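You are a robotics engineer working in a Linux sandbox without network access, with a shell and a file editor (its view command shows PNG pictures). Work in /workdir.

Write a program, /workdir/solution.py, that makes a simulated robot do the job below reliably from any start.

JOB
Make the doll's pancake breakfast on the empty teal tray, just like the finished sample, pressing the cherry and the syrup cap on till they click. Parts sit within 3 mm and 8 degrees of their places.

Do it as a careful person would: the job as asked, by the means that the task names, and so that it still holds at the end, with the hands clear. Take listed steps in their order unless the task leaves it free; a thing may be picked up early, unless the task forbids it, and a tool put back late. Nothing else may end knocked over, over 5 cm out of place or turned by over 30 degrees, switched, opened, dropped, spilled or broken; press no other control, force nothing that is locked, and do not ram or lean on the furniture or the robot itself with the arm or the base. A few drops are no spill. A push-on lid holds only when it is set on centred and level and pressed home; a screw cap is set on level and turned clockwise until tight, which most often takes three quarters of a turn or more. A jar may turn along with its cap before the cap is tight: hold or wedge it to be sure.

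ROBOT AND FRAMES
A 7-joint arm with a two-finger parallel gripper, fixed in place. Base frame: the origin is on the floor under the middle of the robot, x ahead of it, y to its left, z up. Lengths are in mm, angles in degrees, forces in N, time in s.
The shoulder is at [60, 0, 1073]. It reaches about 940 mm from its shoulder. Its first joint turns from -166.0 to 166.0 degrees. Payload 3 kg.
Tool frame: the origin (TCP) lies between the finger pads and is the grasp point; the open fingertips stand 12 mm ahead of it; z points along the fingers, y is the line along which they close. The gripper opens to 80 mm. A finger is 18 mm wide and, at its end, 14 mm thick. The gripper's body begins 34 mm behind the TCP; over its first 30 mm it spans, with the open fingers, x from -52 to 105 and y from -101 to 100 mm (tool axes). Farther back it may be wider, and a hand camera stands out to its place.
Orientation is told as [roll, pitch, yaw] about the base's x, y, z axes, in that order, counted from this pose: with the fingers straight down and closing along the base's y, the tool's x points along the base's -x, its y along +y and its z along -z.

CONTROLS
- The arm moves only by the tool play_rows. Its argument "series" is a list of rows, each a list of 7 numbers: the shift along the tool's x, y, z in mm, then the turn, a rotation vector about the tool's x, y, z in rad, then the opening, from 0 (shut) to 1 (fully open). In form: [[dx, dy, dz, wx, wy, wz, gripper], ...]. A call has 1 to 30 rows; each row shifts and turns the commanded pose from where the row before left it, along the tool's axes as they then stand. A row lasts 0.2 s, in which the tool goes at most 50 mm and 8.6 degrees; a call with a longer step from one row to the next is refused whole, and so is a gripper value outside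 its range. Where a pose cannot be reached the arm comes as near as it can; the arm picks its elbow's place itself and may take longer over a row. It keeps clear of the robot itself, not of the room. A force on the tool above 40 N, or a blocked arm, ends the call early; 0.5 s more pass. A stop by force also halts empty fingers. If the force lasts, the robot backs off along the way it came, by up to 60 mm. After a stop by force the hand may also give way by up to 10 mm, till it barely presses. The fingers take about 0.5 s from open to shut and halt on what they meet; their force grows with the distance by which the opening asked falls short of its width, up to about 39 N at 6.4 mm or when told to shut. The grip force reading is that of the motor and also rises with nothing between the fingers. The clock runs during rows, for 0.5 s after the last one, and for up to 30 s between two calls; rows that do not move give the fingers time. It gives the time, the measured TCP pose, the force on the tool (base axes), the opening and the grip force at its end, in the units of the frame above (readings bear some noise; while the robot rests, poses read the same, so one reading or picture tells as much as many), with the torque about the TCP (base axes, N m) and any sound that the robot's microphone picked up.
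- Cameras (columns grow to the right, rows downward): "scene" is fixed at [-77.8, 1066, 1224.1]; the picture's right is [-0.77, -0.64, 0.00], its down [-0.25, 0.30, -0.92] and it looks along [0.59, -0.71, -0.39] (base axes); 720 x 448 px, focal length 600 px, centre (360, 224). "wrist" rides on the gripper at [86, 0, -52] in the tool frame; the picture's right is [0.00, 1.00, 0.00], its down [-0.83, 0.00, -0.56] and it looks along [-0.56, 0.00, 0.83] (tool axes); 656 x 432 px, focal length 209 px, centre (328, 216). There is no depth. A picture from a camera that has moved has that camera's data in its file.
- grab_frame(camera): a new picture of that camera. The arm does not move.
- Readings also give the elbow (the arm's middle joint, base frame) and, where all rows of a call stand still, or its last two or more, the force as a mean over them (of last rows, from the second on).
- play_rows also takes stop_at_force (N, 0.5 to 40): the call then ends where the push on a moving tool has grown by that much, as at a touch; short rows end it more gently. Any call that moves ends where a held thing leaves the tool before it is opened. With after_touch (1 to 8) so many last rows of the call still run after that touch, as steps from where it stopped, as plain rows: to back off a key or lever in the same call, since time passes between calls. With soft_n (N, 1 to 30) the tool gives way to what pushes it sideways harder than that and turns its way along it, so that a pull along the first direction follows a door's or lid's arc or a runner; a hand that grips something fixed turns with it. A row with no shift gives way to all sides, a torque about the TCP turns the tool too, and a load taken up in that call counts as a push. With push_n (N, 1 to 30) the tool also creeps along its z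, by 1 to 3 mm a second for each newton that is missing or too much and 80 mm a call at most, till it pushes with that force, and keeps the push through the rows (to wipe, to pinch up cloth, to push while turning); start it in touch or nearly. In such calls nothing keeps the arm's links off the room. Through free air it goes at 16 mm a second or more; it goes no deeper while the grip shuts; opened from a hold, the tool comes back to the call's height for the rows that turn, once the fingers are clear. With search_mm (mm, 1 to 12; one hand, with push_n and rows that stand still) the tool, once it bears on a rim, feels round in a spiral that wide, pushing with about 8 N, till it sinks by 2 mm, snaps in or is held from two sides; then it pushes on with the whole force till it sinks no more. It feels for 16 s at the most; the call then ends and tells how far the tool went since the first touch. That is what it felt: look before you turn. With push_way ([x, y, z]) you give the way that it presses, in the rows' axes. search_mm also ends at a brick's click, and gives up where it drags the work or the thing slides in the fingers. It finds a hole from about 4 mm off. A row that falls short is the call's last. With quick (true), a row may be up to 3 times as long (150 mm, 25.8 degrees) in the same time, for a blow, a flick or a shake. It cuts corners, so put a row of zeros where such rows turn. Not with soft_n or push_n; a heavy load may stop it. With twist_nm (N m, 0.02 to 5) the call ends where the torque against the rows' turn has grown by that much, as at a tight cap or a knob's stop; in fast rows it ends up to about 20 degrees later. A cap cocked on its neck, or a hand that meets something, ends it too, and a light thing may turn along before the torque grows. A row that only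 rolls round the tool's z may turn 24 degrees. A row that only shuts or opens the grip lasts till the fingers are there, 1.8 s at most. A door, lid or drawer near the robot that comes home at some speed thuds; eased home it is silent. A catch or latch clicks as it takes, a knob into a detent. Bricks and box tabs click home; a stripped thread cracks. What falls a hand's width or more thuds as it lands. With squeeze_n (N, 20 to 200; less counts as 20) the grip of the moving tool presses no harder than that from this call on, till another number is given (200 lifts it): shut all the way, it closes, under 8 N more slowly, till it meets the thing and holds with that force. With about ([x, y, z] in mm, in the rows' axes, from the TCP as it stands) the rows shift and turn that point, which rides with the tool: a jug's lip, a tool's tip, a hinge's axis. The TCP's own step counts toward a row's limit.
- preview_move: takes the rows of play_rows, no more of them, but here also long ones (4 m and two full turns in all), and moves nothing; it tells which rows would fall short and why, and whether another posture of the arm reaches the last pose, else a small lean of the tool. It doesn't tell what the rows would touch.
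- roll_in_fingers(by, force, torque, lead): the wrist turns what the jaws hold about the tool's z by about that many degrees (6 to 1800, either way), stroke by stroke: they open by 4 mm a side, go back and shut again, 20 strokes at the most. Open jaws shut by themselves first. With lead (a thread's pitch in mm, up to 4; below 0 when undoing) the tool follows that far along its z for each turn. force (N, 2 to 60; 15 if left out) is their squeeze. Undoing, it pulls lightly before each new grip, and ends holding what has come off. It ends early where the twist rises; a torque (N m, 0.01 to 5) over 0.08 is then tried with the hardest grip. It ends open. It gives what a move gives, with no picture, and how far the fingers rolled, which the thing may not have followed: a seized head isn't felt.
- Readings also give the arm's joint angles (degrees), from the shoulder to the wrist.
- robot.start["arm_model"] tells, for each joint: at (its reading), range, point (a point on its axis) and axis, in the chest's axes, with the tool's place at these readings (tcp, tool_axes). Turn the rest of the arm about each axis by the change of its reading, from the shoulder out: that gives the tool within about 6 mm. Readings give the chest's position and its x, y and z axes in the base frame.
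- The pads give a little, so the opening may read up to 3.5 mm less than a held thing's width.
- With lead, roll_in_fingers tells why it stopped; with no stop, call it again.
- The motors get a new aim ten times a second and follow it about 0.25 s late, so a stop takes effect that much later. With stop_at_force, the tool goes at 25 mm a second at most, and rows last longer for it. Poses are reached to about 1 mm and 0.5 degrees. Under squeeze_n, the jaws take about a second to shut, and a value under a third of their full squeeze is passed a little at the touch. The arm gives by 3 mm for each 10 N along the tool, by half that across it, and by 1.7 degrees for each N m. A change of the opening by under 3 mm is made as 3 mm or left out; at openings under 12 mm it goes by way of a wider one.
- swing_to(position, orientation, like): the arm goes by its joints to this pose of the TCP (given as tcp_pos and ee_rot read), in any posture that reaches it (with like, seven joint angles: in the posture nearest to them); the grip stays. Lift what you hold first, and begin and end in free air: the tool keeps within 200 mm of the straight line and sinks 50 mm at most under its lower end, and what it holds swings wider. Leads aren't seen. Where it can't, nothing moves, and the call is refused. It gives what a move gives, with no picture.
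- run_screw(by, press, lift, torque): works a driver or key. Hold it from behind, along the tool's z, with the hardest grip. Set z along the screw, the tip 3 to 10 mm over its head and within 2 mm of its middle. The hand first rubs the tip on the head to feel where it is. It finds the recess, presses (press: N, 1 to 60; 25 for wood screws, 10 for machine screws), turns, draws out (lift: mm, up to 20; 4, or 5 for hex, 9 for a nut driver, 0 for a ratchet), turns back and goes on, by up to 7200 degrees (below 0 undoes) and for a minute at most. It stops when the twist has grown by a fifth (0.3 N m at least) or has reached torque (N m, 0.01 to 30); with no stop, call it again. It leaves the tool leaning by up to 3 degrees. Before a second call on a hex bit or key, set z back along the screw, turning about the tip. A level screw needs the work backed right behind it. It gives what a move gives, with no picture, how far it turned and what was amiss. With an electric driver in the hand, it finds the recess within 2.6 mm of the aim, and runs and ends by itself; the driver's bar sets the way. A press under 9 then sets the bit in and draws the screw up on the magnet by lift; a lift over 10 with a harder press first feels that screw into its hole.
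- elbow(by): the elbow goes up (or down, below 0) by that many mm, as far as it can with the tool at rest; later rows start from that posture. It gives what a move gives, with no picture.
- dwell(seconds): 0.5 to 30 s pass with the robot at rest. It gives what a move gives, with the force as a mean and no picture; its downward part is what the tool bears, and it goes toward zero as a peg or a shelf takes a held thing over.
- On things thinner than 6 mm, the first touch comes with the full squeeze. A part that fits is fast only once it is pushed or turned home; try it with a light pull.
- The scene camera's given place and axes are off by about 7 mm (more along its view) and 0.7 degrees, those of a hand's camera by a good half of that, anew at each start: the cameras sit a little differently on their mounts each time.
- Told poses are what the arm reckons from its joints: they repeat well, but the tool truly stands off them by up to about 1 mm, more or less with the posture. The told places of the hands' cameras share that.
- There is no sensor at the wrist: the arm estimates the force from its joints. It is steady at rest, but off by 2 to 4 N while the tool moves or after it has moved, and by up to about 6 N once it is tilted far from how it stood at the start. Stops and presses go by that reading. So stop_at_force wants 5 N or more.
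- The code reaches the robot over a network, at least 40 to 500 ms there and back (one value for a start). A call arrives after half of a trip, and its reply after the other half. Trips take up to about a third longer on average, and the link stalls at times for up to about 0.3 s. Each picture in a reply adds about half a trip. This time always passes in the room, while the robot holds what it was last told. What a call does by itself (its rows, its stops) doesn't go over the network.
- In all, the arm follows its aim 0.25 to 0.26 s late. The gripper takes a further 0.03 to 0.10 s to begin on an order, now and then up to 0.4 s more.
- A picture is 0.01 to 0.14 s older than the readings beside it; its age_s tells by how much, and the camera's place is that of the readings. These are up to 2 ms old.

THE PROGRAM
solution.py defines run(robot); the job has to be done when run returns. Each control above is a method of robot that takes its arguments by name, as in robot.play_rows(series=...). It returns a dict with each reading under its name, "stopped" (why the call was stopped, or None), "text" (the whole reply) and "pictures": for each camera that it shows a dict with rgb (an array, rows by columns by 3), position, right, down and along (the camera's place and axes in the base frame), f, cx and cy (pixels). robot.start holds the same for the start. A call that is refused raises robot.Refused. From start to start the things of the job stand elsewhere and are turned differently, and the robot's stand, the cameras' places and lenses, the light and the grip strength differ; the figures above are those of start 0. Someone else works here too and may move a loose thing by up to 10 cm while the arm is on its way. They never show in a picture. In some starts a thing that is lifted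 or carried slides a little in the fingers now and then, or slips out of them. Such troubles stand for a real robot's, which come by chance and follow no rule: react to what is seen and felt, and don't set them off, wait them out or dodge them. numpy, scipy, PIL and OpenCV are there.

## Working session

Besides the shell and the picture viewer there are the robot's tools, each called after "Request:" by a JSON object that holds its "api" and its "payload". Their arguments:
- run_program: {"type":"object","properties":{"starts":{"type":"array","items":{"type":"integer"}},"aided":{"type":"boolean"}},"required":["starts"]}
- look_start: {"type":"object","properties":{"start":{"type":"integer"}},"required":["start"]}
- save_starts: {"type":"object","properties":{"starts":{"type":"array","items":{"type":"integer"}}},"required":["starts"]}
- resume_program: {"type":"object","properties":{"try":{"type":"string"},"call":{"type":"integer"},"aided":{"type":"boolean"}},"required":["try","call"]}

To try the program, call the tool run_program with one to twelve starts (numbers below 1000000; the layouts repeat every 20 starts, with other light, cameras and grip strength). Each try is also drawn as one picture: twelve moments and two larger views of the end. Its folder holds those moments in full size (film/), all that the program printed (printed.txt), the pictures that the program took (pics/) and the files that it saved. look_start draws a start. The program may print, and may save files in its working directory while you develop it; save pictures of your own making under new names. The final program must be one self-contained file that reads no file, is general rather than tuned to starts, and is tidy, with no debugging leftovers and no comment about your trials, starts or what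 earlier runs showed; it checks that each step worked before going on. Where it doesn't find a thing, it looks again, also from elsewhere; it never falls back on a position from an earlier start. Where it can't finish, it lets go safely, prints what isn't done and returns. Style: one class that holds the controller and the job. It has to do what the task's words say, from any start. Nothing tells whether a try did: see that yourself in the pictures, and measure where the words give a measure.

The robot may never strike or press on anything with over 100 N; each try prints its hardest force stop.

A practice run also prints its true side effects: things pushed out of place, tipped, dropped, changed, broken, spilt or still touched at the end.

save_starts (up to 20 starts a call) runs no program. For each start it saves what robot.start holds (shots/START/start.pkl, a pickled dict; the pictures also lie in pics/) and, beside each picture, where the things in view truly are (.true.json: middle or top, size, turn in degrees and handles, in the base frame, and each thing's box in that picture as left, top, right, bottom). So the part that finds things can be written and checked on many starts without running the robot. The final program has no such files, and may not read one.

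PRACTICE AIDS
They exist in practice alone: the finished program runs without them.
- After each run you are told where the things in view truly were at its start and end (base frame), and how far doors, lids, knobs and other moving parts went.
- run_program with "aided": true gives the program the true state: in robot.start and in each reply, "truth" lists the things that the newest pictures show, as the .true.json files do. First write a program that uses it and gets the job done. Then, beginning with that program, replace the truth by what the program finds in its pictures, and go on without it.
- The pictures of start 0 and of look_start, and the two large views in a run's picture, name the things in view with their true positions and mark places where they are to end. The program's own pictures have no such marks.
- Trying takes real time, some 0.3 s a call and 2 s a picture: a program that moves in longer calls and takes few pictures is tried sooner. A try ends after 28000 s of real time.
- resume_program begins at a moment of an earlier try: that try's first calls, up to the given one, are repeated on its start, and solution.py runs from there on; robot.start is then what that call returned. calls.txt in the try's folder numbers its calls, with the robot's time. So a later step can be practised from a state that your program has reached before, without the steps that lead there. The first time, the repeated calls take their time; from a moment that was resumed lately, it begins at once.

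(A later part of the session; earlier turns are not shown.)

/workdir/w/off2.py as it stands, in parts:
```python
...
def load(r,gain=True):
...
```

```bash
cd /workdir/w; cat src/v_tray.py src/v_fit.py src/v_det.py; cat off2.py
```

```text
    # ------------------------------------------------------------------ pictures

    def make_view(self, picture, opening=None):
        """A picture with its camera; opening is that of the fingers, for the wrist camera."""
        left, _, right = np.linalg.svd(np.array([picture[k] for k in ("right", "down", "along")]).T)
        view = SimpleNamespace(
            rgb=picture["rgb"].astype(np.float32), f=picture["f"],
            centre=np.array([picture["cx"], picture["cy"]]) - 0.5,
            told=(np.array(picture["position"], float), left @ right),
            mounted=opening is not None, free=np.ones(picture["rgb"].shape[:2], np.uint8))
        view.free[:2] = view.free[-2:] = view.free[:, :2] = view.free[:, -2:] = 0
        if view.mounted:
            for box in self.hand_boxes(opening)[:5]:
                corners = np.array(np.meshgrid(*box)).reshape(3, -1).T @ self.tool.T + self.tcp
                hull = cv2.convexHull(np.int32(self.project(view, corners)))
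                cv2.fillConvexPoly(view.free, hull, 0)
        return view

    def camera(self, view, mount=None):
        """Place and axes of a view's camera, corrected for how it sits on its mount."""
        place, axes = view.told
        if not view.mounted:
            return place, axes
        mount = self.mount if mount is None else mount
        return place + axes @ mount[:3], axes @ Rotation.from_rotvec(mount[3:] / 100).as_matrix()

    def project(self, view, points, mount=None):
        place, axes = self.camera(view, mount)
        local = (points - place) @ axes
        return view.centre + view.f * local[..., :2] / np.maximum(local[..., 2:], 10.0)

    def unproject(self, view, pixels, z):
        """Where the rays through these pixels meet the level z."""
        place, axes = self.camera(view)
        pixels = np.reshape(pixels, (-1, 2))
        rays = np.c_[(pixels - view.centre) / view.f, np.ones(len(pixels))] @ axes.T
        return place + rays * (z - place[2]) / np.minimum(rays[:, 2:], -0.05)

    @staticmethod
    def sample(image, pixels, how=cv2.INTER_CUBIC):
        return cv2.remap(image, np.float32(pixels), None, how, borderMode=cv2.BORDER_REPLICATE)

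    def visible(self, view, pixels):
        return self.sample(view.free, pixels[None], cv2.INTER_NEAREST)[0] > 0

    def edges(self, view, channel, pixels, normals, reach, order=1, sign=-1, blur=1.0):
        """Seeks the strongest edge or line along each normal: its offset and strength."""
        steps = np.arange(-reach - 4, reach + 4.01, 0.25)
        grid = pixels[:, None] + steps[:, None] * normals[:, None]
        along = (normals[:, ::-1] * [1, -1])[:, None]
        profile = sum(self.sample(view.rgb, grid + k * along) for k in (-1, 0, 1)) / 3
        slopes = gaussian_filter1d(profile, 4 * blur, axis=1, order=order) * (4 * blur) ** order
        answer = np.linalg.norm(slopes, axis=2) if channel is None else sign * slopes @ channel
        peak = answer[:, 16:-16].argmax(axis=1) + 16
        before, top, after = (answer[np.arange(len(peak)), peak + k] for k in (-1, 0, 1))
        is_peak = (top > before) & (top >= after)
        shift = 0.5 * (before - after) / np.minimum(before - 2 * top + after, -1e-6)
        return steps[peak] + 0.25 * shift * is_peak, top * is_peak

    # ------------------------------------------------------------------ the trays

    def tray_guesses(self, view, table=None):
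        """The teal trays in a view, the emptiest first: how full each is and its rough pose."""
        red, green, blue = cv2.GaussianBlur(view.rgb, (0, 0), 1.0).transpose(2, 0, 1)
        teal = (green > 1.1 * red + 6) & (blue > red + 4) & (blue < 1.25 * green)
        warm = (red > 1.7 * blue + 10) & (red > 1.05 * green)
        outlines, _ = cv2.findContours(
            cv2.morphologyEx(np.uint8(teal), cv2.MORPH_CLOSE, np.ones((5, 5))),
            cv2.RETR_EXTERNAL, cv2.CHAIN_APPROX_SIMPLE)
        place, guesses = self.camera(view)[0], []
        for hull in map(cv2.convexHull, outlines):
            if cv2.contourArea(hull) < 1000:
                continue
            flat = self.unproject(view, hull, place[2] - 100)
            centre, size, yaw = cv2.minAreaRect(np.float32(flat[:, :2]))
            scale = np.sqrt(TRAY_SIZE.prod() / np.prod(size))
            centre = place + scale * (np.r_[centre, place[2] - 100] - place)
            tray = np.r_[centre - RIM_TOP * UP, yaw + 90 * (size[0] < size[1])]
            if not (1.25 < max(size) / min(size) < 2.3 and 80 < 100 * scale < 700):
                continue
            if table is not None and abs(tray[2] - table) > 0.12 * (place[2] - table):
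                continue
            inside = cv2.fillConvexPoly(np.zeros_like(view.free), hull, 1) > 0
            spots = [self.project(view, on_tray(tray, circle(u, 0, 20, 13, 24)[0])) for u in (-55, 55)]
            near, far = (self.sample(np.float32(teal), spot[None]).mean() for spot in spots)
            tray[3] += 180 * (near > far)
            guesses.append((warm[inside].mean(), tray))
        return sorted(guesses, key=lambda guess: guess[0])

    def tray_edges(self, view, tray, mount, reach):
        """The tray's marks found in a view: their points, pixels and normals."""
        place, found = self.camera(view)[0], []
        for mark in TRAY_MARKS:
            points, outward = on_tray(tray, mark.points), mark.normals @ turn(tray[3]).T
            pixels = self.project(view, points, mount)
            along = self.project(view, points + 0.1 * np.cross(UP, outward), mount) - pixels
            normals = along[:, ::-1] * [-1, 1] / (np.linalg.norm(along, axis=1)[:, None] + 1e-9)
            offsets, strengths = self.edges(view, (1, -1, 0), pixels, normals, reach, *mark[2:])
            good = (strengths > 1.5) & self.visible(view, pixels)
            if mark.order == 1:
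                good &= ((place - points) * outward).sum(axis=1) < 0
            found.append(np.c_[mark.points, pixels + offsets[:, None] * normals, normals][good])
        return np.split(np.vstack(found), [3, 5], axis=1)

    def tray_errors(self, view, tray, mount, found):
        points, pixels, normals = found
        return ((self.project(view, on_tray(tray, points), mount) - pixels) * normals).sum(axis=1)

    def fit_tray(self, view, tray, reaches=(5, 3, 2), z_spread=1.0):
        """Fits the tray's pose to one view; also tells how many of its marks then match."""
        guess, spread = np.array(tray), np.array([20, 20, z_spread, 5])
        for reach in reaches:
            found = self.tray_edges(view, tray, self.mount, reach)
            tray = tray + least_squares(lambda change: np.r_[
                softened(self.tray_errors(view, tray + change, self.mount, found), reach / 5),
                (tray + change - guess) / spread], np.zeros(4), max_nfev=15).x
        found = self.tray_edges(view, tray, self.mount, 4)
        return tray, int((np.abs(self.tray_errors(view, tray, self.mount, found)) < 0.7).sum())

    def fit_mount(self, views, tray):
        """Fits the camera's seat on its mount and the tray's pose to several views."""
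        spread = np.r_[[30, 30, 30, 10], [5] * 3, [1.5] * 3, np.tile([0.15] * 3 + [0.05] * 3, len(views))]
        values = np.zeros(len(spread))

        def mounts(values):
            return values[4:10] + values[10:].reshape(-1, 6)

        for reach in (12, 9, 6, 4, 3, 2):
            found = [self.tray_edges(view, tray + values[:4], mount, reach)
                     for view, mount in zip(views, mounts(values))]
            values = least_squares(lambda trial: np.concatenate([trial / spread] + [
                softened(self.tray_errors(view, tray + trial[:4], mount, edges), reach / 6)
                for view, mount, edges in zip(views, mounts(trial), found)]), values, max_nfev=12).x
        return values[4:10], tray + values[:4]

    def seek_tray(self, view, table=None):
        """Fits each tray that a view shows: (how full it is, its pose, the marks that match)."""
        found = []
        for fullness, guess in self.tray_guesses(view, table):
            guess[2] = guess[2] if table is None else table
            fits = [self.fit_tray(view, np.r_[on_tray(guess, (u, 0, 0)), guess[3]], (12, 8, 5, 3, 2),
                                  20 if table is None else 1) for u in (0, -18, 18)]
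            found.append((fullness, *max(fits, key=lambda fit: fit[1])))
        return found

    def tray_places(self):
        """Places worth a look for the tray: what the first pictures show, then all round."""
        pictures = self.robot.start["pictures"]
        guesses = (self.tray_guesses(self.make_view(pictures["scene"]))
                   + self.tray_guesses(self.make_view(pictures["wrist"], self.width)))
        return ([tray[:3] for _, tray in sorted(guesses, key=lambda guess: guess[0])]
                + [self.shoulder + 520 * turn(heading)[:, 0] for heading in (40, 0, -40, 80, -80)])

    def find_tray(self):
        """Finds the empty tray. Two views must agree on it, since one tells its height only by its size."""
        height, seen = self.tcp[2] + 75, []
        for place in self.tray_places():
            for aside in ((-140, 0), (-90, 130), (-90, -130)):
                spot = np.r_[(place + turn(self.heading(place))[:, :2] @ aside)[:2], height]
                trays = [tray for fullness, tray, marks in self.seek_tray(self.look_from(spot, [(self.heading(spot), 5)]))
                         if fullness < 0.05 and marks > 90]
                for tray in trays:
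                    agreed = any(np.linalg.norm(on_tray(tray, (*SPINDLE, 0)) - on_tray(other, (*SPINDLE, 0))) < 20
                                 for other in seen)
                    if agreed and self.calibrate(tray):
                        return
                seen += trays
        raise Trouble("the empty teal tray was not found")

    def calibrate(self, tray):
        """Measures on the tray how the wrist camera sits and how it sees white."""
        views = []
        for twist, pitch in ((0, 25), (-80, 0), (0, 0), (90, 0), (180, 0), (180, 25)):
            attitude = (self.heading(tray[:3]) + twist, pitch)
            self.move(self.within_reach(tray[:3] + (TRAVEL + 5) * UP, tool_axes(*attitude)), attitude)
            views.append(self.look())
        self.mount, tray = self.fit_mount(views, tray)
        if np.median([self.fit_tray(view, tray)[1] for view in views]) < 150:
            self.mount = np.zeros(6)
            return False
        plate = on_tray(tray, circle(*SPINDLE, 30, 13, 40)[0])
        whites = [self.sample(view.rgb, self.project(view, plate)[None])[0] for view in views]
        self.tray, self.gain = tray, np.float32(200 / np.median(np.vstack(whites), axis=0))
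        return True

    # ------------------------------------------------------------------ the parts

    def outline(self, view, kind, foot, axes=np.eye(3), count=48):
        """A part's outline in a view: its points (from the foot), pixels and outward normals."""
        points = np.vstack([circle(0, 0, r, z, 40)[0] for z, r in kind.profile]) @ axes.T
        pixels = self.project(view, foot + points)
        hull = cv2.convexHull(np.float32(pixels), returnPoints=False)[:, 0]
        hull = np.r_[hull, hull[0]]
        run = np.r_[0, np.cumsum(np.linalg.norm(np.diff(pixels[hull], axis=0), axis=1))]
        stations = np.linspace(0, run[-1], count, endpoint=False)
        points = np.column_stack([np.interp(stations, run, column) for column in points[hull].T])
        if kind.body:  # only the near half of a label shows
            away = np.cross(axes[:, 2], np.cross(foot - self.camera(view)[0], axes[:, 2]))
            points -= 2 * np.maximum(0, points @ away)[:, None] * away / (away @ away)
        pixels = self.project(view, foot + points)
        along = np.roll(pixels, -1, axis=0) - np.roll(pixels, 1, axis=0)
        return points, pixels, along[:, ::-1] * [1, -1] / (np.linalg.norm(along, axis=1)[:, None] + 1e-9)

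    def part_edges(self, view, kind, foot, axes, reach):
        """The outline's points found in a view, their pixels and normals, and how many could show."""
        points, pixels, normals = self.outline(view, kind, foot, axes)
        offsets, strengths = self.edges(view, kind.channel, pixels, normals, reach)
        shown = self.visible(view, pixels)
        good = shown & (strengths > max(1.0, 0.15 * np.percentile(strengths, 80)))
        return points[good], (pixels + offsets[:, None] * normals)[good], normals[good], shown.sum()

    def fit_part(self, views, kind, foot, axes=np.eye(3), spread=(20, 20, 0.5), reaches=(5, 3, 2)):
        """Fits a part's foot to its outlines; also tells what share of them then matches."""
        guess = np.array(foot, float)

        def errors(trial):
            return np.concatenate([((self.project(view, trial + points) - pixels) * normals).sum(axis=1)
                                   for view, (points, pixels, normals, _) in zip(views, found)])

        for reach in reaches:
            found = [self.part_edges(view, kind, foot, axes, reach) for view in views]
            foot = foot + least_squares(lambda change: np.r_[
                softened(errors(foot + change), reach / 4), (foot + change - guess) / spread],
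                np.zeros(3), max_nfev=10).x
        found = [self.part_edges(view, kind, foot, axes, 3) for view in views]
        return foot, (np.abs(errors(foot)) < 0.9).sum() / max(30, sum(edges[3] for edges in found))

    def off_tint(self, view, kind, foot, axes=np.eye(3)):
        """How far the colour within a part's outline is from that of its kind."""
        pixels = self.outline(view, kind.body or kind, foot, axes, 16)[1]
        middle = pixels.mean(axis=0)
        inner = middle + np.array([0.3, 0.5, 0.7])[:, None, None] * (pixels - middle)
        red, green, blue = self.sample(view.rgb, inner, cv2.INTER_LINEAR).mean(axis=(0, 1)) + 3
        tint, (low, high) = np.log([green / red, green / blue]), np.transpose(kind.tint)
        return np.maximum(0, np.maximum(low - tint, tint - high)).sum()

    def blobs(self, view, kind, level):
        """Places on a level at which a patch of about a kind's size stands out in its channel."""
        place, cell = self.camera(view)[0], 2.0
        span = np.arange(-1, 1, cell / (1.3 * (place[2] - level))) * 1.3 * (place[2] - level)
        z, radius = np.mean(kind.profile, axis=0)[0], np.max(kind.profile, axis=0)[1]
        grid = np.dstack([*np.meshgrid(span + place[0], span + place[1]), np.full((len(span),) * 2, level + z)])
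        pixels = self.project(view, grid)
        rgb = self.sample(view.rgb, pixels, cv2.INTER_LINEAR)
        image = rgb @ np.float32(kind.channel)
        inner, outer, light = (cv2.GaussianBlur(layer, (0, 0), share * radius / cell) for layer, share in
                               ((image, 0.55), (image, 0.9), (rgb.mean(axis=2), 1.0)))
        answer = (inner - outer) / (light + 10)
        peaks = (answer == cv2.dilate(answer, np.ones((5, 5)))) & (answer > 0.06)
        peaks &= self.sample(view.free, pixels, cv2.INTER_NEAREST) > 0
        return grid[peaks] - z * UP

    def settle(self, view, kind, foot, axes=np.eye(3)):
        """Shifts a part over its level to where its outline best follows the picture's edges."""
        _, pixels, normals = self.outline(view, kind, foot, axes, 32)
        shifts = np.mgrid[-12:13, -12:13].reshape(2, -1).T
        inner, outer = (self.sample(view.rgb, shifts[:, None] + pixels + way * normals, cv2.INTER_LINEAR)
                        for way in (-1.2, 1.2))
        drop = (inner - outer) @ kind.channel
        best = shifts[(np.sign(drop) * np.sqrt(np.abs(drop))).sum(axis=1).argmax()]
        middle = axes[:, 2] * np.mean(kind.profile, axis=0)[0]
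        return self.unproject(view, self.project(view, foot + middle) + best, (foot + middle)[2])[0] - middle

    def shows(self, view, kind, foot):
        """Whether a view looks at a part's place steeply enough, and past the hand."""
        ray = foot - self.camera(view)[0]
        return ((0.27 if kind.body else 0) <= np.linalg.norm(ray[:2]) / -ray[2] < 1.35
                and self.visible(view, self.outline(view, kind, foot, count=16)[1]).mean() > 0.7)

    def rate(self, views, kind, foot, axes=np.eye(3)):
        """Fits a part to the views that show its place; the score is near 1 if it is there."""
        views = [view for view in views if self.shows(view, kind, foot)]
        if not views:
            return foot, 0.0
        foot, share = self.fit_part(views, kind, foot, axes, (5, 5, 0.05), (3, 2))
        tints = sorted(self.off_tint(view, kind, foot, axes) for view in views)
        return foot, share - 2 * np.mean(tints[:-1] or tints)  # glare may spoil one view

    def detect(self, views, level, centre=None):
        """The parts that the views show upright on a level."""
        found = []
        for kind in KINDS:
            tried = []
            for view in views:
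                for foot in self.blobs(view, kind.body or kind, level):
                    if centre is not None and np.linalg.norm(foot - centre) > 130:
                        continue
                    foot = self.settle(view, kind, foot)
                    if self.off_tint(view, kind, foot) > 0.2 or any(
                            np.linalg.norm(foot - other) < 2.5 for other in tried):
                        continue
                    foot, score = self.rate(views, kind, foot)
                    tried.append(foot)
                    if len(views) > 1 and sum(self.shows(other, kind, foot) for other in views) < 2:
                        score -= 0.25
                    found.append(SimpleNamespace(kind=kind, foot=foot, score=score, views=views))
        return found

    @staticmethod
    def distinct(parts):
        """Of parts that would overlap, keeps the surest."""
        kept = []
        for part in sorted(parts, key=lambda part: -part.score):
            if part.score > 0.45 and all(np.linalg.norm(part.foot - other.foot)
                                         > 0.8 * (part.kind.radius + other.kind.radius) for other in kept):
                kept.append(part)
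        return kept

    def label_error(self, views, foot):
        """The turn that would make the bottle's print face like the sample's, and how well it shows."""
        angles = np.arange(360)
        ring, normals = circle(0, 0, BOTTLE.radius, 0, len(angles))
        ink, weight = np.zeros((2, len(angles))), np.full(len(angles), 1e-6)
        for view in views:
            pixels = self.project(view, foot + ring + np.arange(11.5, 23)[:, None, None] * UP)
            green = self.sample(view.rgb, pixels)[..., 1] + 5
            dark = 1 - green / np.percentile(green, 75, axis=0)
            ray = self.camera(view)[0] - foot - ring - 17 * UP
            distance = np.linalg.norm(ray, axis=1)
            facing = np.maximum(0, (ray * normals).sum(axis=1) / distance - 0.25) * (150 / distance) ** 2
            facing *= self.visible(view, pixels[0]) & self.visible(view, pixels[-1])
            ink += facing * np.clip([dark[6:10].mean(axis=0), dark[2:5].mean(axis=0)], 0, 0.3)
            weight += facing
        ink, weight = ink / weight, np.minimum(weight, 0.3)
        # The word "syrup": its line of letters, and below that the tails of the y and the p.
        offsets = wrapped(angles - angles[:, None])
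        line = np.clip((52 - np.abs(offsets)) / 12, 0, 1)
        tails = sum(np.exp(-((offsets - at) / 8) ** 2) for at in (-24, 30))
        best = (((ink[0] - 0.25 * line) ** 2 + (ink[1] - 0.25 * tails) ** 2) @ weight).argmin()
        return wrapped(self.tray[3] + LABEL_BEARING - best), line[best] @ weight / line[best].sum() / 0.3
import numpy as np, pickle, cv2, time, glob, json
from PIL import Image
from mont import mont
import mk
G={}; exec(compile(mk.source(),'built','exec'),G); globals().update({k:v for k,v in G.items() if not k.startswith('__')})
np.set_printoptions(precision=2,suppress=True,linewidth=170)
def load(r,gain=True):
    d=pickle.load(open(f'../runs/{r}/log.pkl','rb'))
    b=Breakfast.__new__(Breakfast); b.mount=d['mount']; b.tray=d['tray']; b.samples=d['samples']; b.clutter=d['clutter']; b.gain=d['gain']; b.loose=[]; b.placed={}; b.shoulder=np.array([60,0,1073.]); b.held=None
    files=sorted(f for f in glob.glob(f'../runs/{r}/pics/*wrist.png'))[-len(d['views']):]
    def V(i):
        m=d['views'][i]; b.tcp=m['tcp']; b.tool=m['tool']; b.width=m['width']; p,A=m['told']
        v=b.make_view(dict(rgb=np.array(Image.open(files[i]).convert('RGB')),position=p,right=A[:,0],down=A[:,1],along=A[:,2],f=208.7,cx=328,cy=216),m['width']); v.rgb*=b.gain; v.file=files[i]; v.meta=m
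        return v
    return b,V,d
def crop(b,v,kind,foot,axes=np.eye(3),half=45,scale=3,dots=True,gamma=.7):
    P,px,n=b.outline(v,kind,foot,axes); c=px.mean(0).round().astype(int)
    im=cv2.getRectSubPix(v.rgb,(2*half+1,2*half+1),tuple(map(float,c))); im=np.uint8(255*np.clip(im/255,0,1)**gamma)
    im=cv2.resize(im,None,fx=scale,fy=scale,interpolation=cv2.INTER_CUBIC)
    if dots:
        for p in px[::2]: cv2.circle(im,tuple(((p-c+half+.5)*scale-.5).round().astype(int).tolist()),1,(0,255,0),-1)
    return im
```

```bash
cd /workdir; ls; ls tries 2>/dev/null | tail -30; cat w/kin.py
```

```text
pics
runs
shots
solution.py
start0
w
import numpy as np, pickle
from scipy.spatial.transform import Rotation as Rot
from base import *
class Arm:
    def __init__(s,st):
        m=st['arm_model']; s.q0=np.radians(m['at']); s.lim=np.radians(m['range']); c=np.array(st['chest position'])
        s.pt=np.array(m['point'])+c; s.ax=np.array(m['axis']); s.ax/=np.linalg.norm(s.ax,axis=1)[:,None]
        s.p0=np.array(m['tcp'])+c; s.R0=np.array(m['tool_axes']).T
    def fk(s,q):
        R=np.eye(3); t=np.zeros(3); A=[];P=[]
        for i in range(7):
            A.append(R@s.ax[i]); P.append(R@s.pt[i]+t)
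            Ri=Rot.from_rotvec(s.ax[i]*(q[i]-s.q0[i])).as_matrix()
            t=t+R@(s.pt[i]-Ri@s.pt[i]); R=R@Ri
        p=R@s.p0+t; A=np.array(A);P=np.array(P)
        return p,R@s.R0,np.vstack([np.cross(A,p-P).T,A.T*300])
    def ik(s,p,R,q):
        q=q.copy()
        for _ in range(200):
            pp,RR,J=s.fk(q)
            e=np.r_[p-pp,300*Rot.from_matrix(R@RR.T).as_rotvec()]
            if np.linalg.norm(e)<.1: break
            d=J.T@np.linalg.solve(J@J.T+100*np.eye(6),e)
            q=np.clip(q+d*min(1,.3/np.abs(d).max()),s.lim[:,0],s.lim[:,1])
        return q,np.linalg.norm(e)
if __name__=='__main__':
    st=pickle.load(open('../shots/0/start.pkl','rb')); a=Arm(st)
    for flip in (0,90,180):
      for z in (770,820,880):
        out=[]
        for lean in (-20,-10,0,5,10,15,20,25,30):
            q=a.q0.copy(); q[0]=0; q[6]=-np.radians(flip)
            for r in range(600,1000,5):
                R=Rot.from_euler('y',-lean,degrees=True).as_matrix()@ori(flip)
                q2,e=a.ik(np.array([60+r,0,z]),R,q)
                if e>1: break
                q=q2
            out.append((lean,r-5,int(np.degrees(q[3]))))
        print(flip,z,out)
```

View /workdir/start0/pics/000_scene.png

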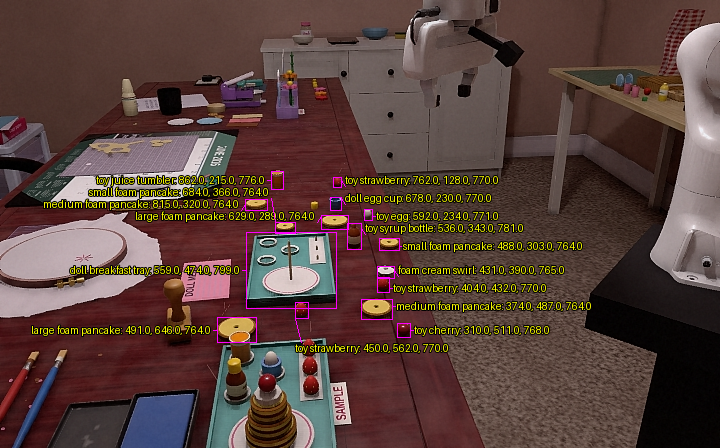

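```bash
cd /workdir/runs; ls; cat 015_start16/trace.txt | cut -c1-260 | tail -42
```

```text
002_start10
003_start0
004_start10
005_start10
006_start10
007_start1
007_start14
007_start18
007_start2
007_start3
007_start4
007_start7
007_start8
008_start2
008_start8
009_start1
010_start1
011_start0
011_start12
011_start14
011_start5
011_start6
011_start9
012_start14
013_start14
014_start14
015_start11
015_start13
015_start15
015_start16
015_start17
015_start19
015_start20
015_start26
[305 p82 t624] picked yaw=None foot=[-0.4,0.0,12.0] seen=([0.5,0.2,10.5],0.98) w=30.40 f=4.00
[308 p83 t632] hover step=small pancake plan={cost=-10.65 room=3.62 lift=0.00 attitude=(121.39,0)} tray=[-0.4,0.2,-0.3,0.0] marks=136 seen=([2.8,0.3,8.9],0.91) slide=-0.02
[310 p83 t640] down left=-0.44 clicked=False
[314 p84 t645] check off=[-0.4,-0.0,0.0] score=0.88 marks=140 clicked=False
[314 p84 t645] grasp kind=cream at=[353.5,351.9,760.9] score=0.95 room=48.41 att=(95.16,0)
[319 p86 t652] near foot=[353.6,351.9,761.0] kind=cream scores=(0.81,0.85)
[324 p87 t661] picked yaw=None foot=[-0.1,0.0,12.0] seen=([6.8,-2.2,8.4],0.37) w=23.30 f=3.60
[327 p88 t668] hover step=cream plan={cost=-8.53 room=3.00 lift=3.00 attitude=(126.39,0)} tray=[-0.3,0.2,-0.2,-0.0] marks=132 seen=([-1.4,0.7,10.4],0.51) slide=-3.09
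[329 p88 t674] down left=2.94 clicked=False
[333 p89 t679] check off=[-0.4,0.2,0.0] score=0.67 marks=144 clicked=False
[333 p89 t679] grasp kind=cherry at=[187.0,561.2,760.9] score=0.77 room=36.96 att=(122.23,0)
[338 p91 t686] near foot=[187.3,561.4,761.0] kind=cherry scores=(1.00,1.00)
[344 p92 t698] picked yaw=None foot=[-0.4,-0.0,14.1] seen=([2.8,-0.2,10.4],0.63) w=15.80 f=22.50
[347 p93 t703] hover step=cherry plan={cost=-9.13 room=2.10 lift=0 attitude=(126.39,0)} tray=[-0.1,0.3,-0.3,-0.0] marks=132 seen=([0.0,0.3,11.6],0.91) slide=-0.63
[349 p93 t709] down left=0.77 clicked=False
[350 p93 t712] press left=-1.53 clicked=False
[351 p93 t715] trouble text=the arm was held up (fell short)
[376 p103 t760] survey cpu=26.47 n=1 samples=([-329.0,6.9,0.5]) clutter=174 loose=((syrup ca,1.00,[414,-12]))
[400 p115 t831] survey cpu=22.81 n=1 samples=([-329.0,6.9,0.5]) clutter=92 loose=((syrup ca,1.00,[414,-11]))
[400 p115 t831] trouble text=no cherry was found
[401 p115 t856] grasp kind=syrup cap at=[701.4,243.5,760.9] score=1.00 room=50.00 att=(65.78,0)
[408 p117 t870] near foot=[701.6,243.2,761.0] kind=syrup cap scores=(1.00,0.98)
[414 p118 t882] picked yaw=None foot=[0.2,0.0,14.6] seen=([0.2,-0.2,13.9],0.63) w=13.00 f=22.10
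[417 p119 t889] hover step=syrup cap plan={cost=-9.68 room=3.03 lift=0 attitude=(39.76,0)} tray=[-0.7,0.3,-0.3,0.2] marks=183 seen=([-6.0,0.4,18.5],0.84) slide=0.21
[419 p119 t895] down left=1.38 clicked=False
[420 p119 t898] press left=0.28 clicked=True
[424 p120 t903] check off=[-0.2,0.9,0.0] score=0.71 marks=197 clicked=True
[427 p121 t908] judge kind=syrup bottle off=[-1.2,0.3,-0.5] tilt=0 yaw=0.00
[427 p121 t908] judge kind=tumbler off=[0.3,0.3,-0.5] tilt=0 yaw=-31.00
[427 p121 t908] judge kind=strawberry off=[-0.7,-0.8,-0.2] tilt=0 yaw=-149.00
[427 p121 t908] judge kind=strawberry off=[-0.6,-0.1,-0.2] tilt=0 yaw=49.00
[427 p121 t908] judge kind=strawberry off=[0.1,-0.1,-0.2] tilt=0 yaw=114.00
[427 p121 t908] judge kind=egg cup off=[-0.5,-0.6,0.0] tilt=0 yaw=-22.00
[427 p121 t908] judge kind=egg off=[-0.5,-0.6,0.0] tilt=0 yaw=104.00
[427 p121 t908] judge kind=large pancake off=[-0.2,-0.0,0.0] tilt=0 yaw=139.00
[427 p121 t908] judge kind=large pancake off=[-1.6,-0.0,0.0] tilt=0 yaw=-53.00
[427 p121 t908] judge kind=medium pancake off=[-0.9,-0.7,0.0] tilt=0 yaw=128.00
[427 p121 t908] judge kind=medium pancake off=[-0.9,-0.7,0.0] tilt=0 yaw=152.00
[427 p121 t908] judge kind=small pancake off=[-0.9,-0.7,0.0] tilt=0 yaw=-86.00
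[427 p121 t908] judge kind=small pancake off=[-0.2,-0.0,0.0] tilt=0 yaw=-147.00
[427 p121 t908] judge kind=cream off=[-0.9,-0.7,0.0] tilt=0 yaw=135.00
[427 p121 t908] judge kind=cherry off=[-0.9,-0.7,0.0] tilt=0 yaw=-75.00
```

```bash
cd /workdir/runs; grep -n "cherry" 015_start16/moves.txt | cut -c1-260 | head -40; cat 015_start16/printed.txt | tail; python -c "
import pickle
st=pickle.load(open('/workdir/shots/0/start.pkl','rb'))
print(st['arm_model']); print(st.keys())"
```

```text
253:345 8 None 700.8 [187.7, 560.6, 868.5] [-0.1, 0.1, 122.3] [1.4, 0.4, 1.5] 15.8 22.7 q 14.7  None  [] | cherry [-0.7,0.4,5.5] tilt 5 yaw -125.0
254:346 8 None 703.3 [378.6, 583.0, 867.8] [-0.2, 0.0, 126.4] [-0.1, 0.9, -0.2] 15.8 22.8 q 10.9  None  [] | cherry [-0.4,0.5,5.8] tilt 5 yaw -121.0
255:348 4 None 705.7 [378.1, 583.6, 859.4] [-0.2, 0.0, 126.4] [1.4, -0.2, -0.4] 15.8 22.8 q 10.8  None  [] | cherry [-0.4,-0.1,5.4] tilt 5 yaw -121.0
256:349 12 6.0 709.0 [378.4, 583.3, 846.5] [0.2, -0.1, 126.4] [2.5, 1.5, 3.1] 15.8 23.1 q 10.8  None  [] | cherry [-0.8,-0.1,5.5] tilt 6 yaw -121.0
257:350 11 12 711.9 [378.6, 583.9, 844.2] [-0.2, -0.3, 126.3] [1.9, 0.8, 1.3] 15.8 22.7 q 10.8  stopped in row 10: the force on the tool changed by as much as was asked; the commanded pose now lies on the row's line, as far along as the tool got  [] | cherry [
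258:351 10 20 714.8 [378.4, 584.3, 843.0] [-0.2, 0.0, 126.2] [1.3, -1.2, 12.4] 15.5 22.4 q 10.6  None  [] | cherry [-0.2,-0.9,5.0] tilt 10 yaw -121.0
259:352 3 None 716.4 [377.6, 583.2, 859.1] [0.3, -0.1, 126.7] [2.9, 1.8, -0.1] 15.5 22.2 q 11.4  None  [] | cherry [-1.0,-0.0,4.1] tilt 11 yaw -121.0
260:353 30 6.0 719.8 [378.3, 583.2, 844.6] [0.3, -0.1, 126.7] [0.0, 1.6, -0.4] 15.5 22.6 q 11.2  stopped in row 13: the force on the tool changed by as much as was asked; the commanded pose now lies on the row's line, as far along as the tool got  [] | cherry 
261:354 30 6.0 721.5 [378.5, 583.6, 844.1] [-0.2, 0.0, 126.7] [0.6, 1.2, 1.8] 15.5 22.5 q 11.1  stopped in row 4: the force on the tool changed by as much as was asked; the commanded pose now lies on the row's line, as far along as the tool got  [] | cherry [-
the arm was held up (fell short)
no cherry was found
not done: ['cherry']
JUDGE [] 1.6 t=908 pics=121
{'at': [39.68, -16.39, 0.2, 142.21, 0.08, 54.19, 39.7], 'range': [[-164.0, 164.0], [-99.0, 99.0], [-164.0, 164.0], [6.0, 174.0], [-164.0, 164.0], [-33.0, 179.0], [-209.0, 119.0]], 'point': [[60.0, 0.0, 0.0], [60.0, 0.0, 0.0], [-8.6, -56.9, 303.2], [52.1, -6.2, 326.4], [328.2, 224.2, 168.6], [328.2, 224.2, 168.6], [395.8, 280.6, 61.6]], 'axis': [[0.0, 0.0, 1.0], [-0.6385, 0.7696, 0.0], [-0.2172, -0.1802, 0.9593], [-0.641, 0.7675, -0.001], [0.6227, 0.5194, -0.5852], [-0.6404, 0.768, 0.0002], [-0.0003, 0.0, -1.0]], 'slides': [False, False, False, False, False, False, False], 'tcp': [395.8, 280.6, -38.4], 'tool_axes': [[-1.0, -0.0021, 0.0003], [-0.0021, 1.0, 0.0], [-0.0003, 0.0, -1.0]]}
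dict_keys(['stopped', 'text', 'clock', 'tcp_pos', 'ee_rot', 'ft_force', 'torque', 'gripper_width', 'finger_force', 'joint angles', 'elbow', 'chest position', 'chest axes', 'pictures', 'arm_model'])
```

```bash
cd /workdir/runs; awk '$1>=349 && $1<=360' 015_start16/moves.txt | sed 's/the force on the tool changed by as much as was asked; the commanded pose now lies on the row.s line, as far along as the tool got//' | cut -c1-300; ls 015_start16; grep -h "heard" */moves.txt | grep -v "heard: snap" | cut -c1-250 | head; for r in 011* 015*; do grep -E "cherry|cap" -A0 $r/trace.txt >/dev/null; grep -E "press|down left.*True" $r/trace.txt | tr '\n' ' '; echo; done
```

```text
349 12 6.0 709.0 [378.4, 583.3, 846.5] [0.2, -0.1, 126.4] [2.5, 1.5, 3.1] 15.8 23.1 q 10.8  None  [] | cherry [-0.8,-0.1,5.5] tilt 6 yaw -121.0
350 11 12 711.9 [378.6, 583.9, 844.2] [-0.2, -0.3, 126.3] [1.9, 0.8, 1.3] 15.8 22.7 q 10.8  stopped in row 10:   [] | cherry [-0.4,0.4,5.2] tilt 7 yaw -121.0
351 10 20 714.8 [378.4, 584.3, 843.0] [-0.2, 0.0, 126.2] [1.3, -1.2, 12.4] 15.5 22.4 q 10.6  None  [] | cherry [-0.2,-0.9,5.0] tilt 10 yaw -121.0
352 3 None 716.4 [377.6, 583.2, 859.1] [0.3, -0.1, 126.7] [2.9, 1.8, -0.1] 15.5 22.2 q 11.4  None  [] | cherry [-1.0,-0.0,4.1] tilt 11 yaw -121.0
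353 30 6.0 719.8 [378.3, 583.2, 844.6] [0.3, -0.1, 126.7] [0.0, 1.6, -0.4] 15.5 22.6 q 11.2  stopped in row 13:   [] | cherry [-0.8,-0.3,4.6] tilt 11 yaw -121.0
354 30 6.0 721.5 [378.5, 583.6, 844.1] [-0.2, 0.0, 126.7] [0.6, 1.2, 1.8] 15.5 22.5 q 11.1  stopped in row 4:   [] | cherry [-0.6,0.2,4.1] tilt 10 yaw -121.0
355 3 None 723.2 [378.5, 583.6, 844.2] [-0.2, 0.0, 126.7] [0.7, 1.4, 1.0] 23.5 0.1 q 11.1  None  [] 
356 3 None 724.7 [377.6, 583.3, 880.6] [-0.2, 0.0, 126.2] [1.0, 1.8, -0.5] 23.5 0.2 q 11.9  None  [] 
357 19 None 729.4 [135.6, 693.9, 912.3] [-0.3, 20.1, 83.5] [1.6, 0.9, -1.7] 80.0 0.1 q 8.8  None  [] 
359 7 None 732.4 [272.6, 579.0, 912.9] [0.2, 20.2, 69.9] [1.3, 2.1, -0.9] 80.0 0.0 q 3.4  None  [] 
calls.txt
film
film.png
log.pkl
moves.txt
pics
printed.txt
solution.py
trace.txt

[358 p93 t622] down left=0.63 clicked=True [380 p98 t658] press left=1.45 clicked=True 
[380 p93 t756] press left=1.23 clicked=True 
[349 p93 t718] down left=1.48 clicked=True [371 p98 t760] press left=1.89 clicked=True 

[368 p99 t675] down left=0.80 clicked=True [391 p104 t716] press left=0.55 clicked=True 
[426 p124 t808] down left=1.11 clicked=True 
[549 p183 t1309] down left=0.61 clicked=True 
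[382 p101 t821] down left=0.43 clicked=True [403 p106 t863] press left=0.14 clicked=True 
[350 p93 t712] press left=-1.53 clicked=False [420 p119 t898] press left=0.28 clicked=True 
[382 p105 t820] down left=1.32 clicked=True [404 p110 t863] press left=1.61 clicked=True 
[383 p99 t622] down left=0.82 clicked=True [406 p104 t657] press left=1.58 clicked=True 
[373 p99 t685] press left=1.32 clicked=True [395 p104 t722] press left=1.21 clicked=True 
[350 p93 t623] press left=0.59 clicked=True [371 p98 t656] press left=0.77 clicked=True 
```

```bash
cd /workdir; cp solution.py w/sol_015.py; tail -n +352 runs/015_start16/calls.txt | head -8 | cut -c1-200; cat > solution.py <<'E'
import numpy as np
def run(robot):
    def show(o):
        print(o['tcp_pos'],o['ft_force'],o['gripper_width'],o['stopped'],[l for l in o['text'].split('\n') if l.startswith('heard')],[(t['centre'],t['tilt']) for t in o.get('truth',[]) if 'cherry' in t['name']])
    show(robot.start)
    show(robot.play_rows(series=[[0,0,0,0,0,0,0]]*4))
    show(robot.play_rows(series=[[0,0,5,0,0,0,0]]*3))
    for f in (6,15,25,35):
        show(robot.play_rows(series=[[0,0,1,0,0,0,0]]*14,stop_at_force=f))
        show(robot.play_rows(series=[[0,0,-2,0,0,0,0]]*2))
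    show(robot.play_rows(series=[[0,0,-10,0,0,0,0]]*4))
    o=robot.grab_frame(camera='wrist'); print(o['text'][:300])
E
```

```text
352 716.4 s play_rows
353 719.8 s play_rows
354 721.5 s play_rows
355 723.2 s play_rows
356 724.7 s play_rows
357 729.4 s play_rows
358 729.8 s grab_frame
359 732.4 s play_rows
```

Request:
{"api": "resume_program", "payload": {"try": "015_start16", "call": 356, "aided": true}}

```text
start 16: the program ran to its end; ended at 750 s after 12 calls; force stops 1, the hardest at 41 N; side effects: none; picture: runs/016_start16/film.png
truly, at the start (base frame, mm): doll breakfast tray middle [417.0, 544.0, 799.0], turned -45.0 degrees; large foam pancake middle [342.0, 695.0, 764.0], turned -122.0 degrees; large foam pancake middle [477.0, 277.0, 764.0], turned 46.0 degrees; medium foam pancake middle [639.0, 374.0, 764.0], turned 74.0 degrees; medium foam pancake middle [244.0, 595.0, 764.0], turned 60.0 degrees; small foam pancake middle [395.0, 413.0, 764.0], turned 177.0 degrees; small foam pancake middle [655.0, 293.0, 764.0], turned 118.0 degrees; foam cream swirl middle [354.0, 352.0, 765.0], turned 59.0 degrees; toy strawberry middle [473.0, 371.0, 770.0], turned 22.0 degrees; toy strawberry middle [487.0, 409.0, 770.0], turned 139.0 degrees; toy strawberry middle [289.0, 457.0, 770.0], turned -130.0 degrees; doll egg cup middle [725.0, 284.0, 770.0], turned 154.0 degrees; toy egg middle [608.0, 429.0, 771.0], turned 174.0 degrees; toy juice tumbler middle [556.0, 304.0, 776.0], turned 16.0 degrees; toy syrup bottle middle [548.0, 451.0, 781.0], turned 162.0 degrees; toy cherry middle [188.0, 562.0, 768.0], turned -126.0 degrees
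truly, at the end (base frame, mm): doll breakfast tray middle [417.0, 545.0, 799.0], turned -45.0 degrees; large foam pancake middle [377.0, 584.0, 785.0], turned -98.0 degrees; large foam pancake middle [378.0, 584.0, 777.0], turned 94.0 degrees; medium foam pancake middle [378.0, 583.0, 801.0], turned 107.0 degrees; medium foam pancake middle [377.0, 584.0, 793.0], turned 83.0 degrees; small foam pancake middle [377.0, 583.0, 809.0], turned -131.0 degrees; small foam pancake middle [378.0, 583.0, 817.0], turned 168.0 degrees; foam cream swirl middle [378.0, 584.0, 826.0], turned 90.0 degrees; toy strawberry middle [395.0, 505.0, 781.0], turned 166.0 degrees; toy strawberry middle [421.0, 480.0, 781.0], turned 4.0 degrees; toy strawberry middle [446.0, 454.0, 781.0], turned 69.0 degrees; doll egg cup middle [454.0, 510.0, 779.0], turned -67.0 degrees; toy egg middle [453.0, 510.0, 791.0], turned 59.0 degrees; toy juice tumbler middle [505.0, 513.0, 785.0], turned -76.0 degrees; toy syrup bottle middle [455.0, 561.0, 790.0], turned -47.0 degrees; toy cherry middle [378.0, 583.0, 840.0], turned -120.0 degrees
[377.7, 583.5, 880.6] [1.0, 1.8, -0.5] 23.5 None [] [([377.0, 583.0, 839.0], 0)]
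[377.7, 583.5, 880.5] [1.0, 1.9, -0.6] 0.0 None [] [([377.0, 583.0, 839.0], 0)]
[377.5, 583.3, 866.1] [2.8, 2.5, 0.4] 0.0 None [] [([377.0, 583.0, 839.0], 0)]
[377.8, 583.4, 860.0] [1.7, 1.4, 2.0] 0.0 stopped in row 11: the force on the tool changed by as much as was asked; the commanded pose now lies on the row's line, as far along as the tool got ['heard: snap'] [([378.0, 583.0, 840.0], 0)]
[377.6, 583.7, 862.5] [1.8, 2.1, -0.7] 0.0 None [] [([378.0, 583.0, 840.0], 0)]
[377.5, 583.6, 860.1] [0.4, 3.1, 1.6] 0.0 stopped in row 12: the force on the tool changed by as much as was asked; the commanded pose now lies on the row's line, as far along as the tool got [] [([378.0, 583.0, 840.0], 0)]
[377.8, 583.6, 863.7] [0.5, 3.1, -0.4] 0.0 None [] [([378.0, 583.0, 840.0], 0)]
[378.2, 584.0, 860.1] [-3.3, -4.5, 20.1] 0.0 None [] [([378.0, 583.0, 840.0], 1)]
[378.3, 583.8, 860.2] [-0.1, -0.4, 12.6] 0.0 None [] [([378.0, 583.0, 840.0], 0)]
[379.5, 585.2, 860.0] [0.0, 0.9, 2.2] 0.2 stopped in row 14: the force on the tool passed its limit at 41 N (the readings are from after the stop); the commanded pose is now the measured one [] [([378.0, 583.0, 840.0], 0)]
[379.1, 584.6, 862.8] [0.4, 2.0, -0.9] 0.0 None [] [([378.0, 583.0, 840.0], 0)]
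[379.2, 584.9, 902.6] [1.1, 0.4, -1.6] 0.0 None [] [([378.0, 583.0, 840.0], 0)]
taken
```

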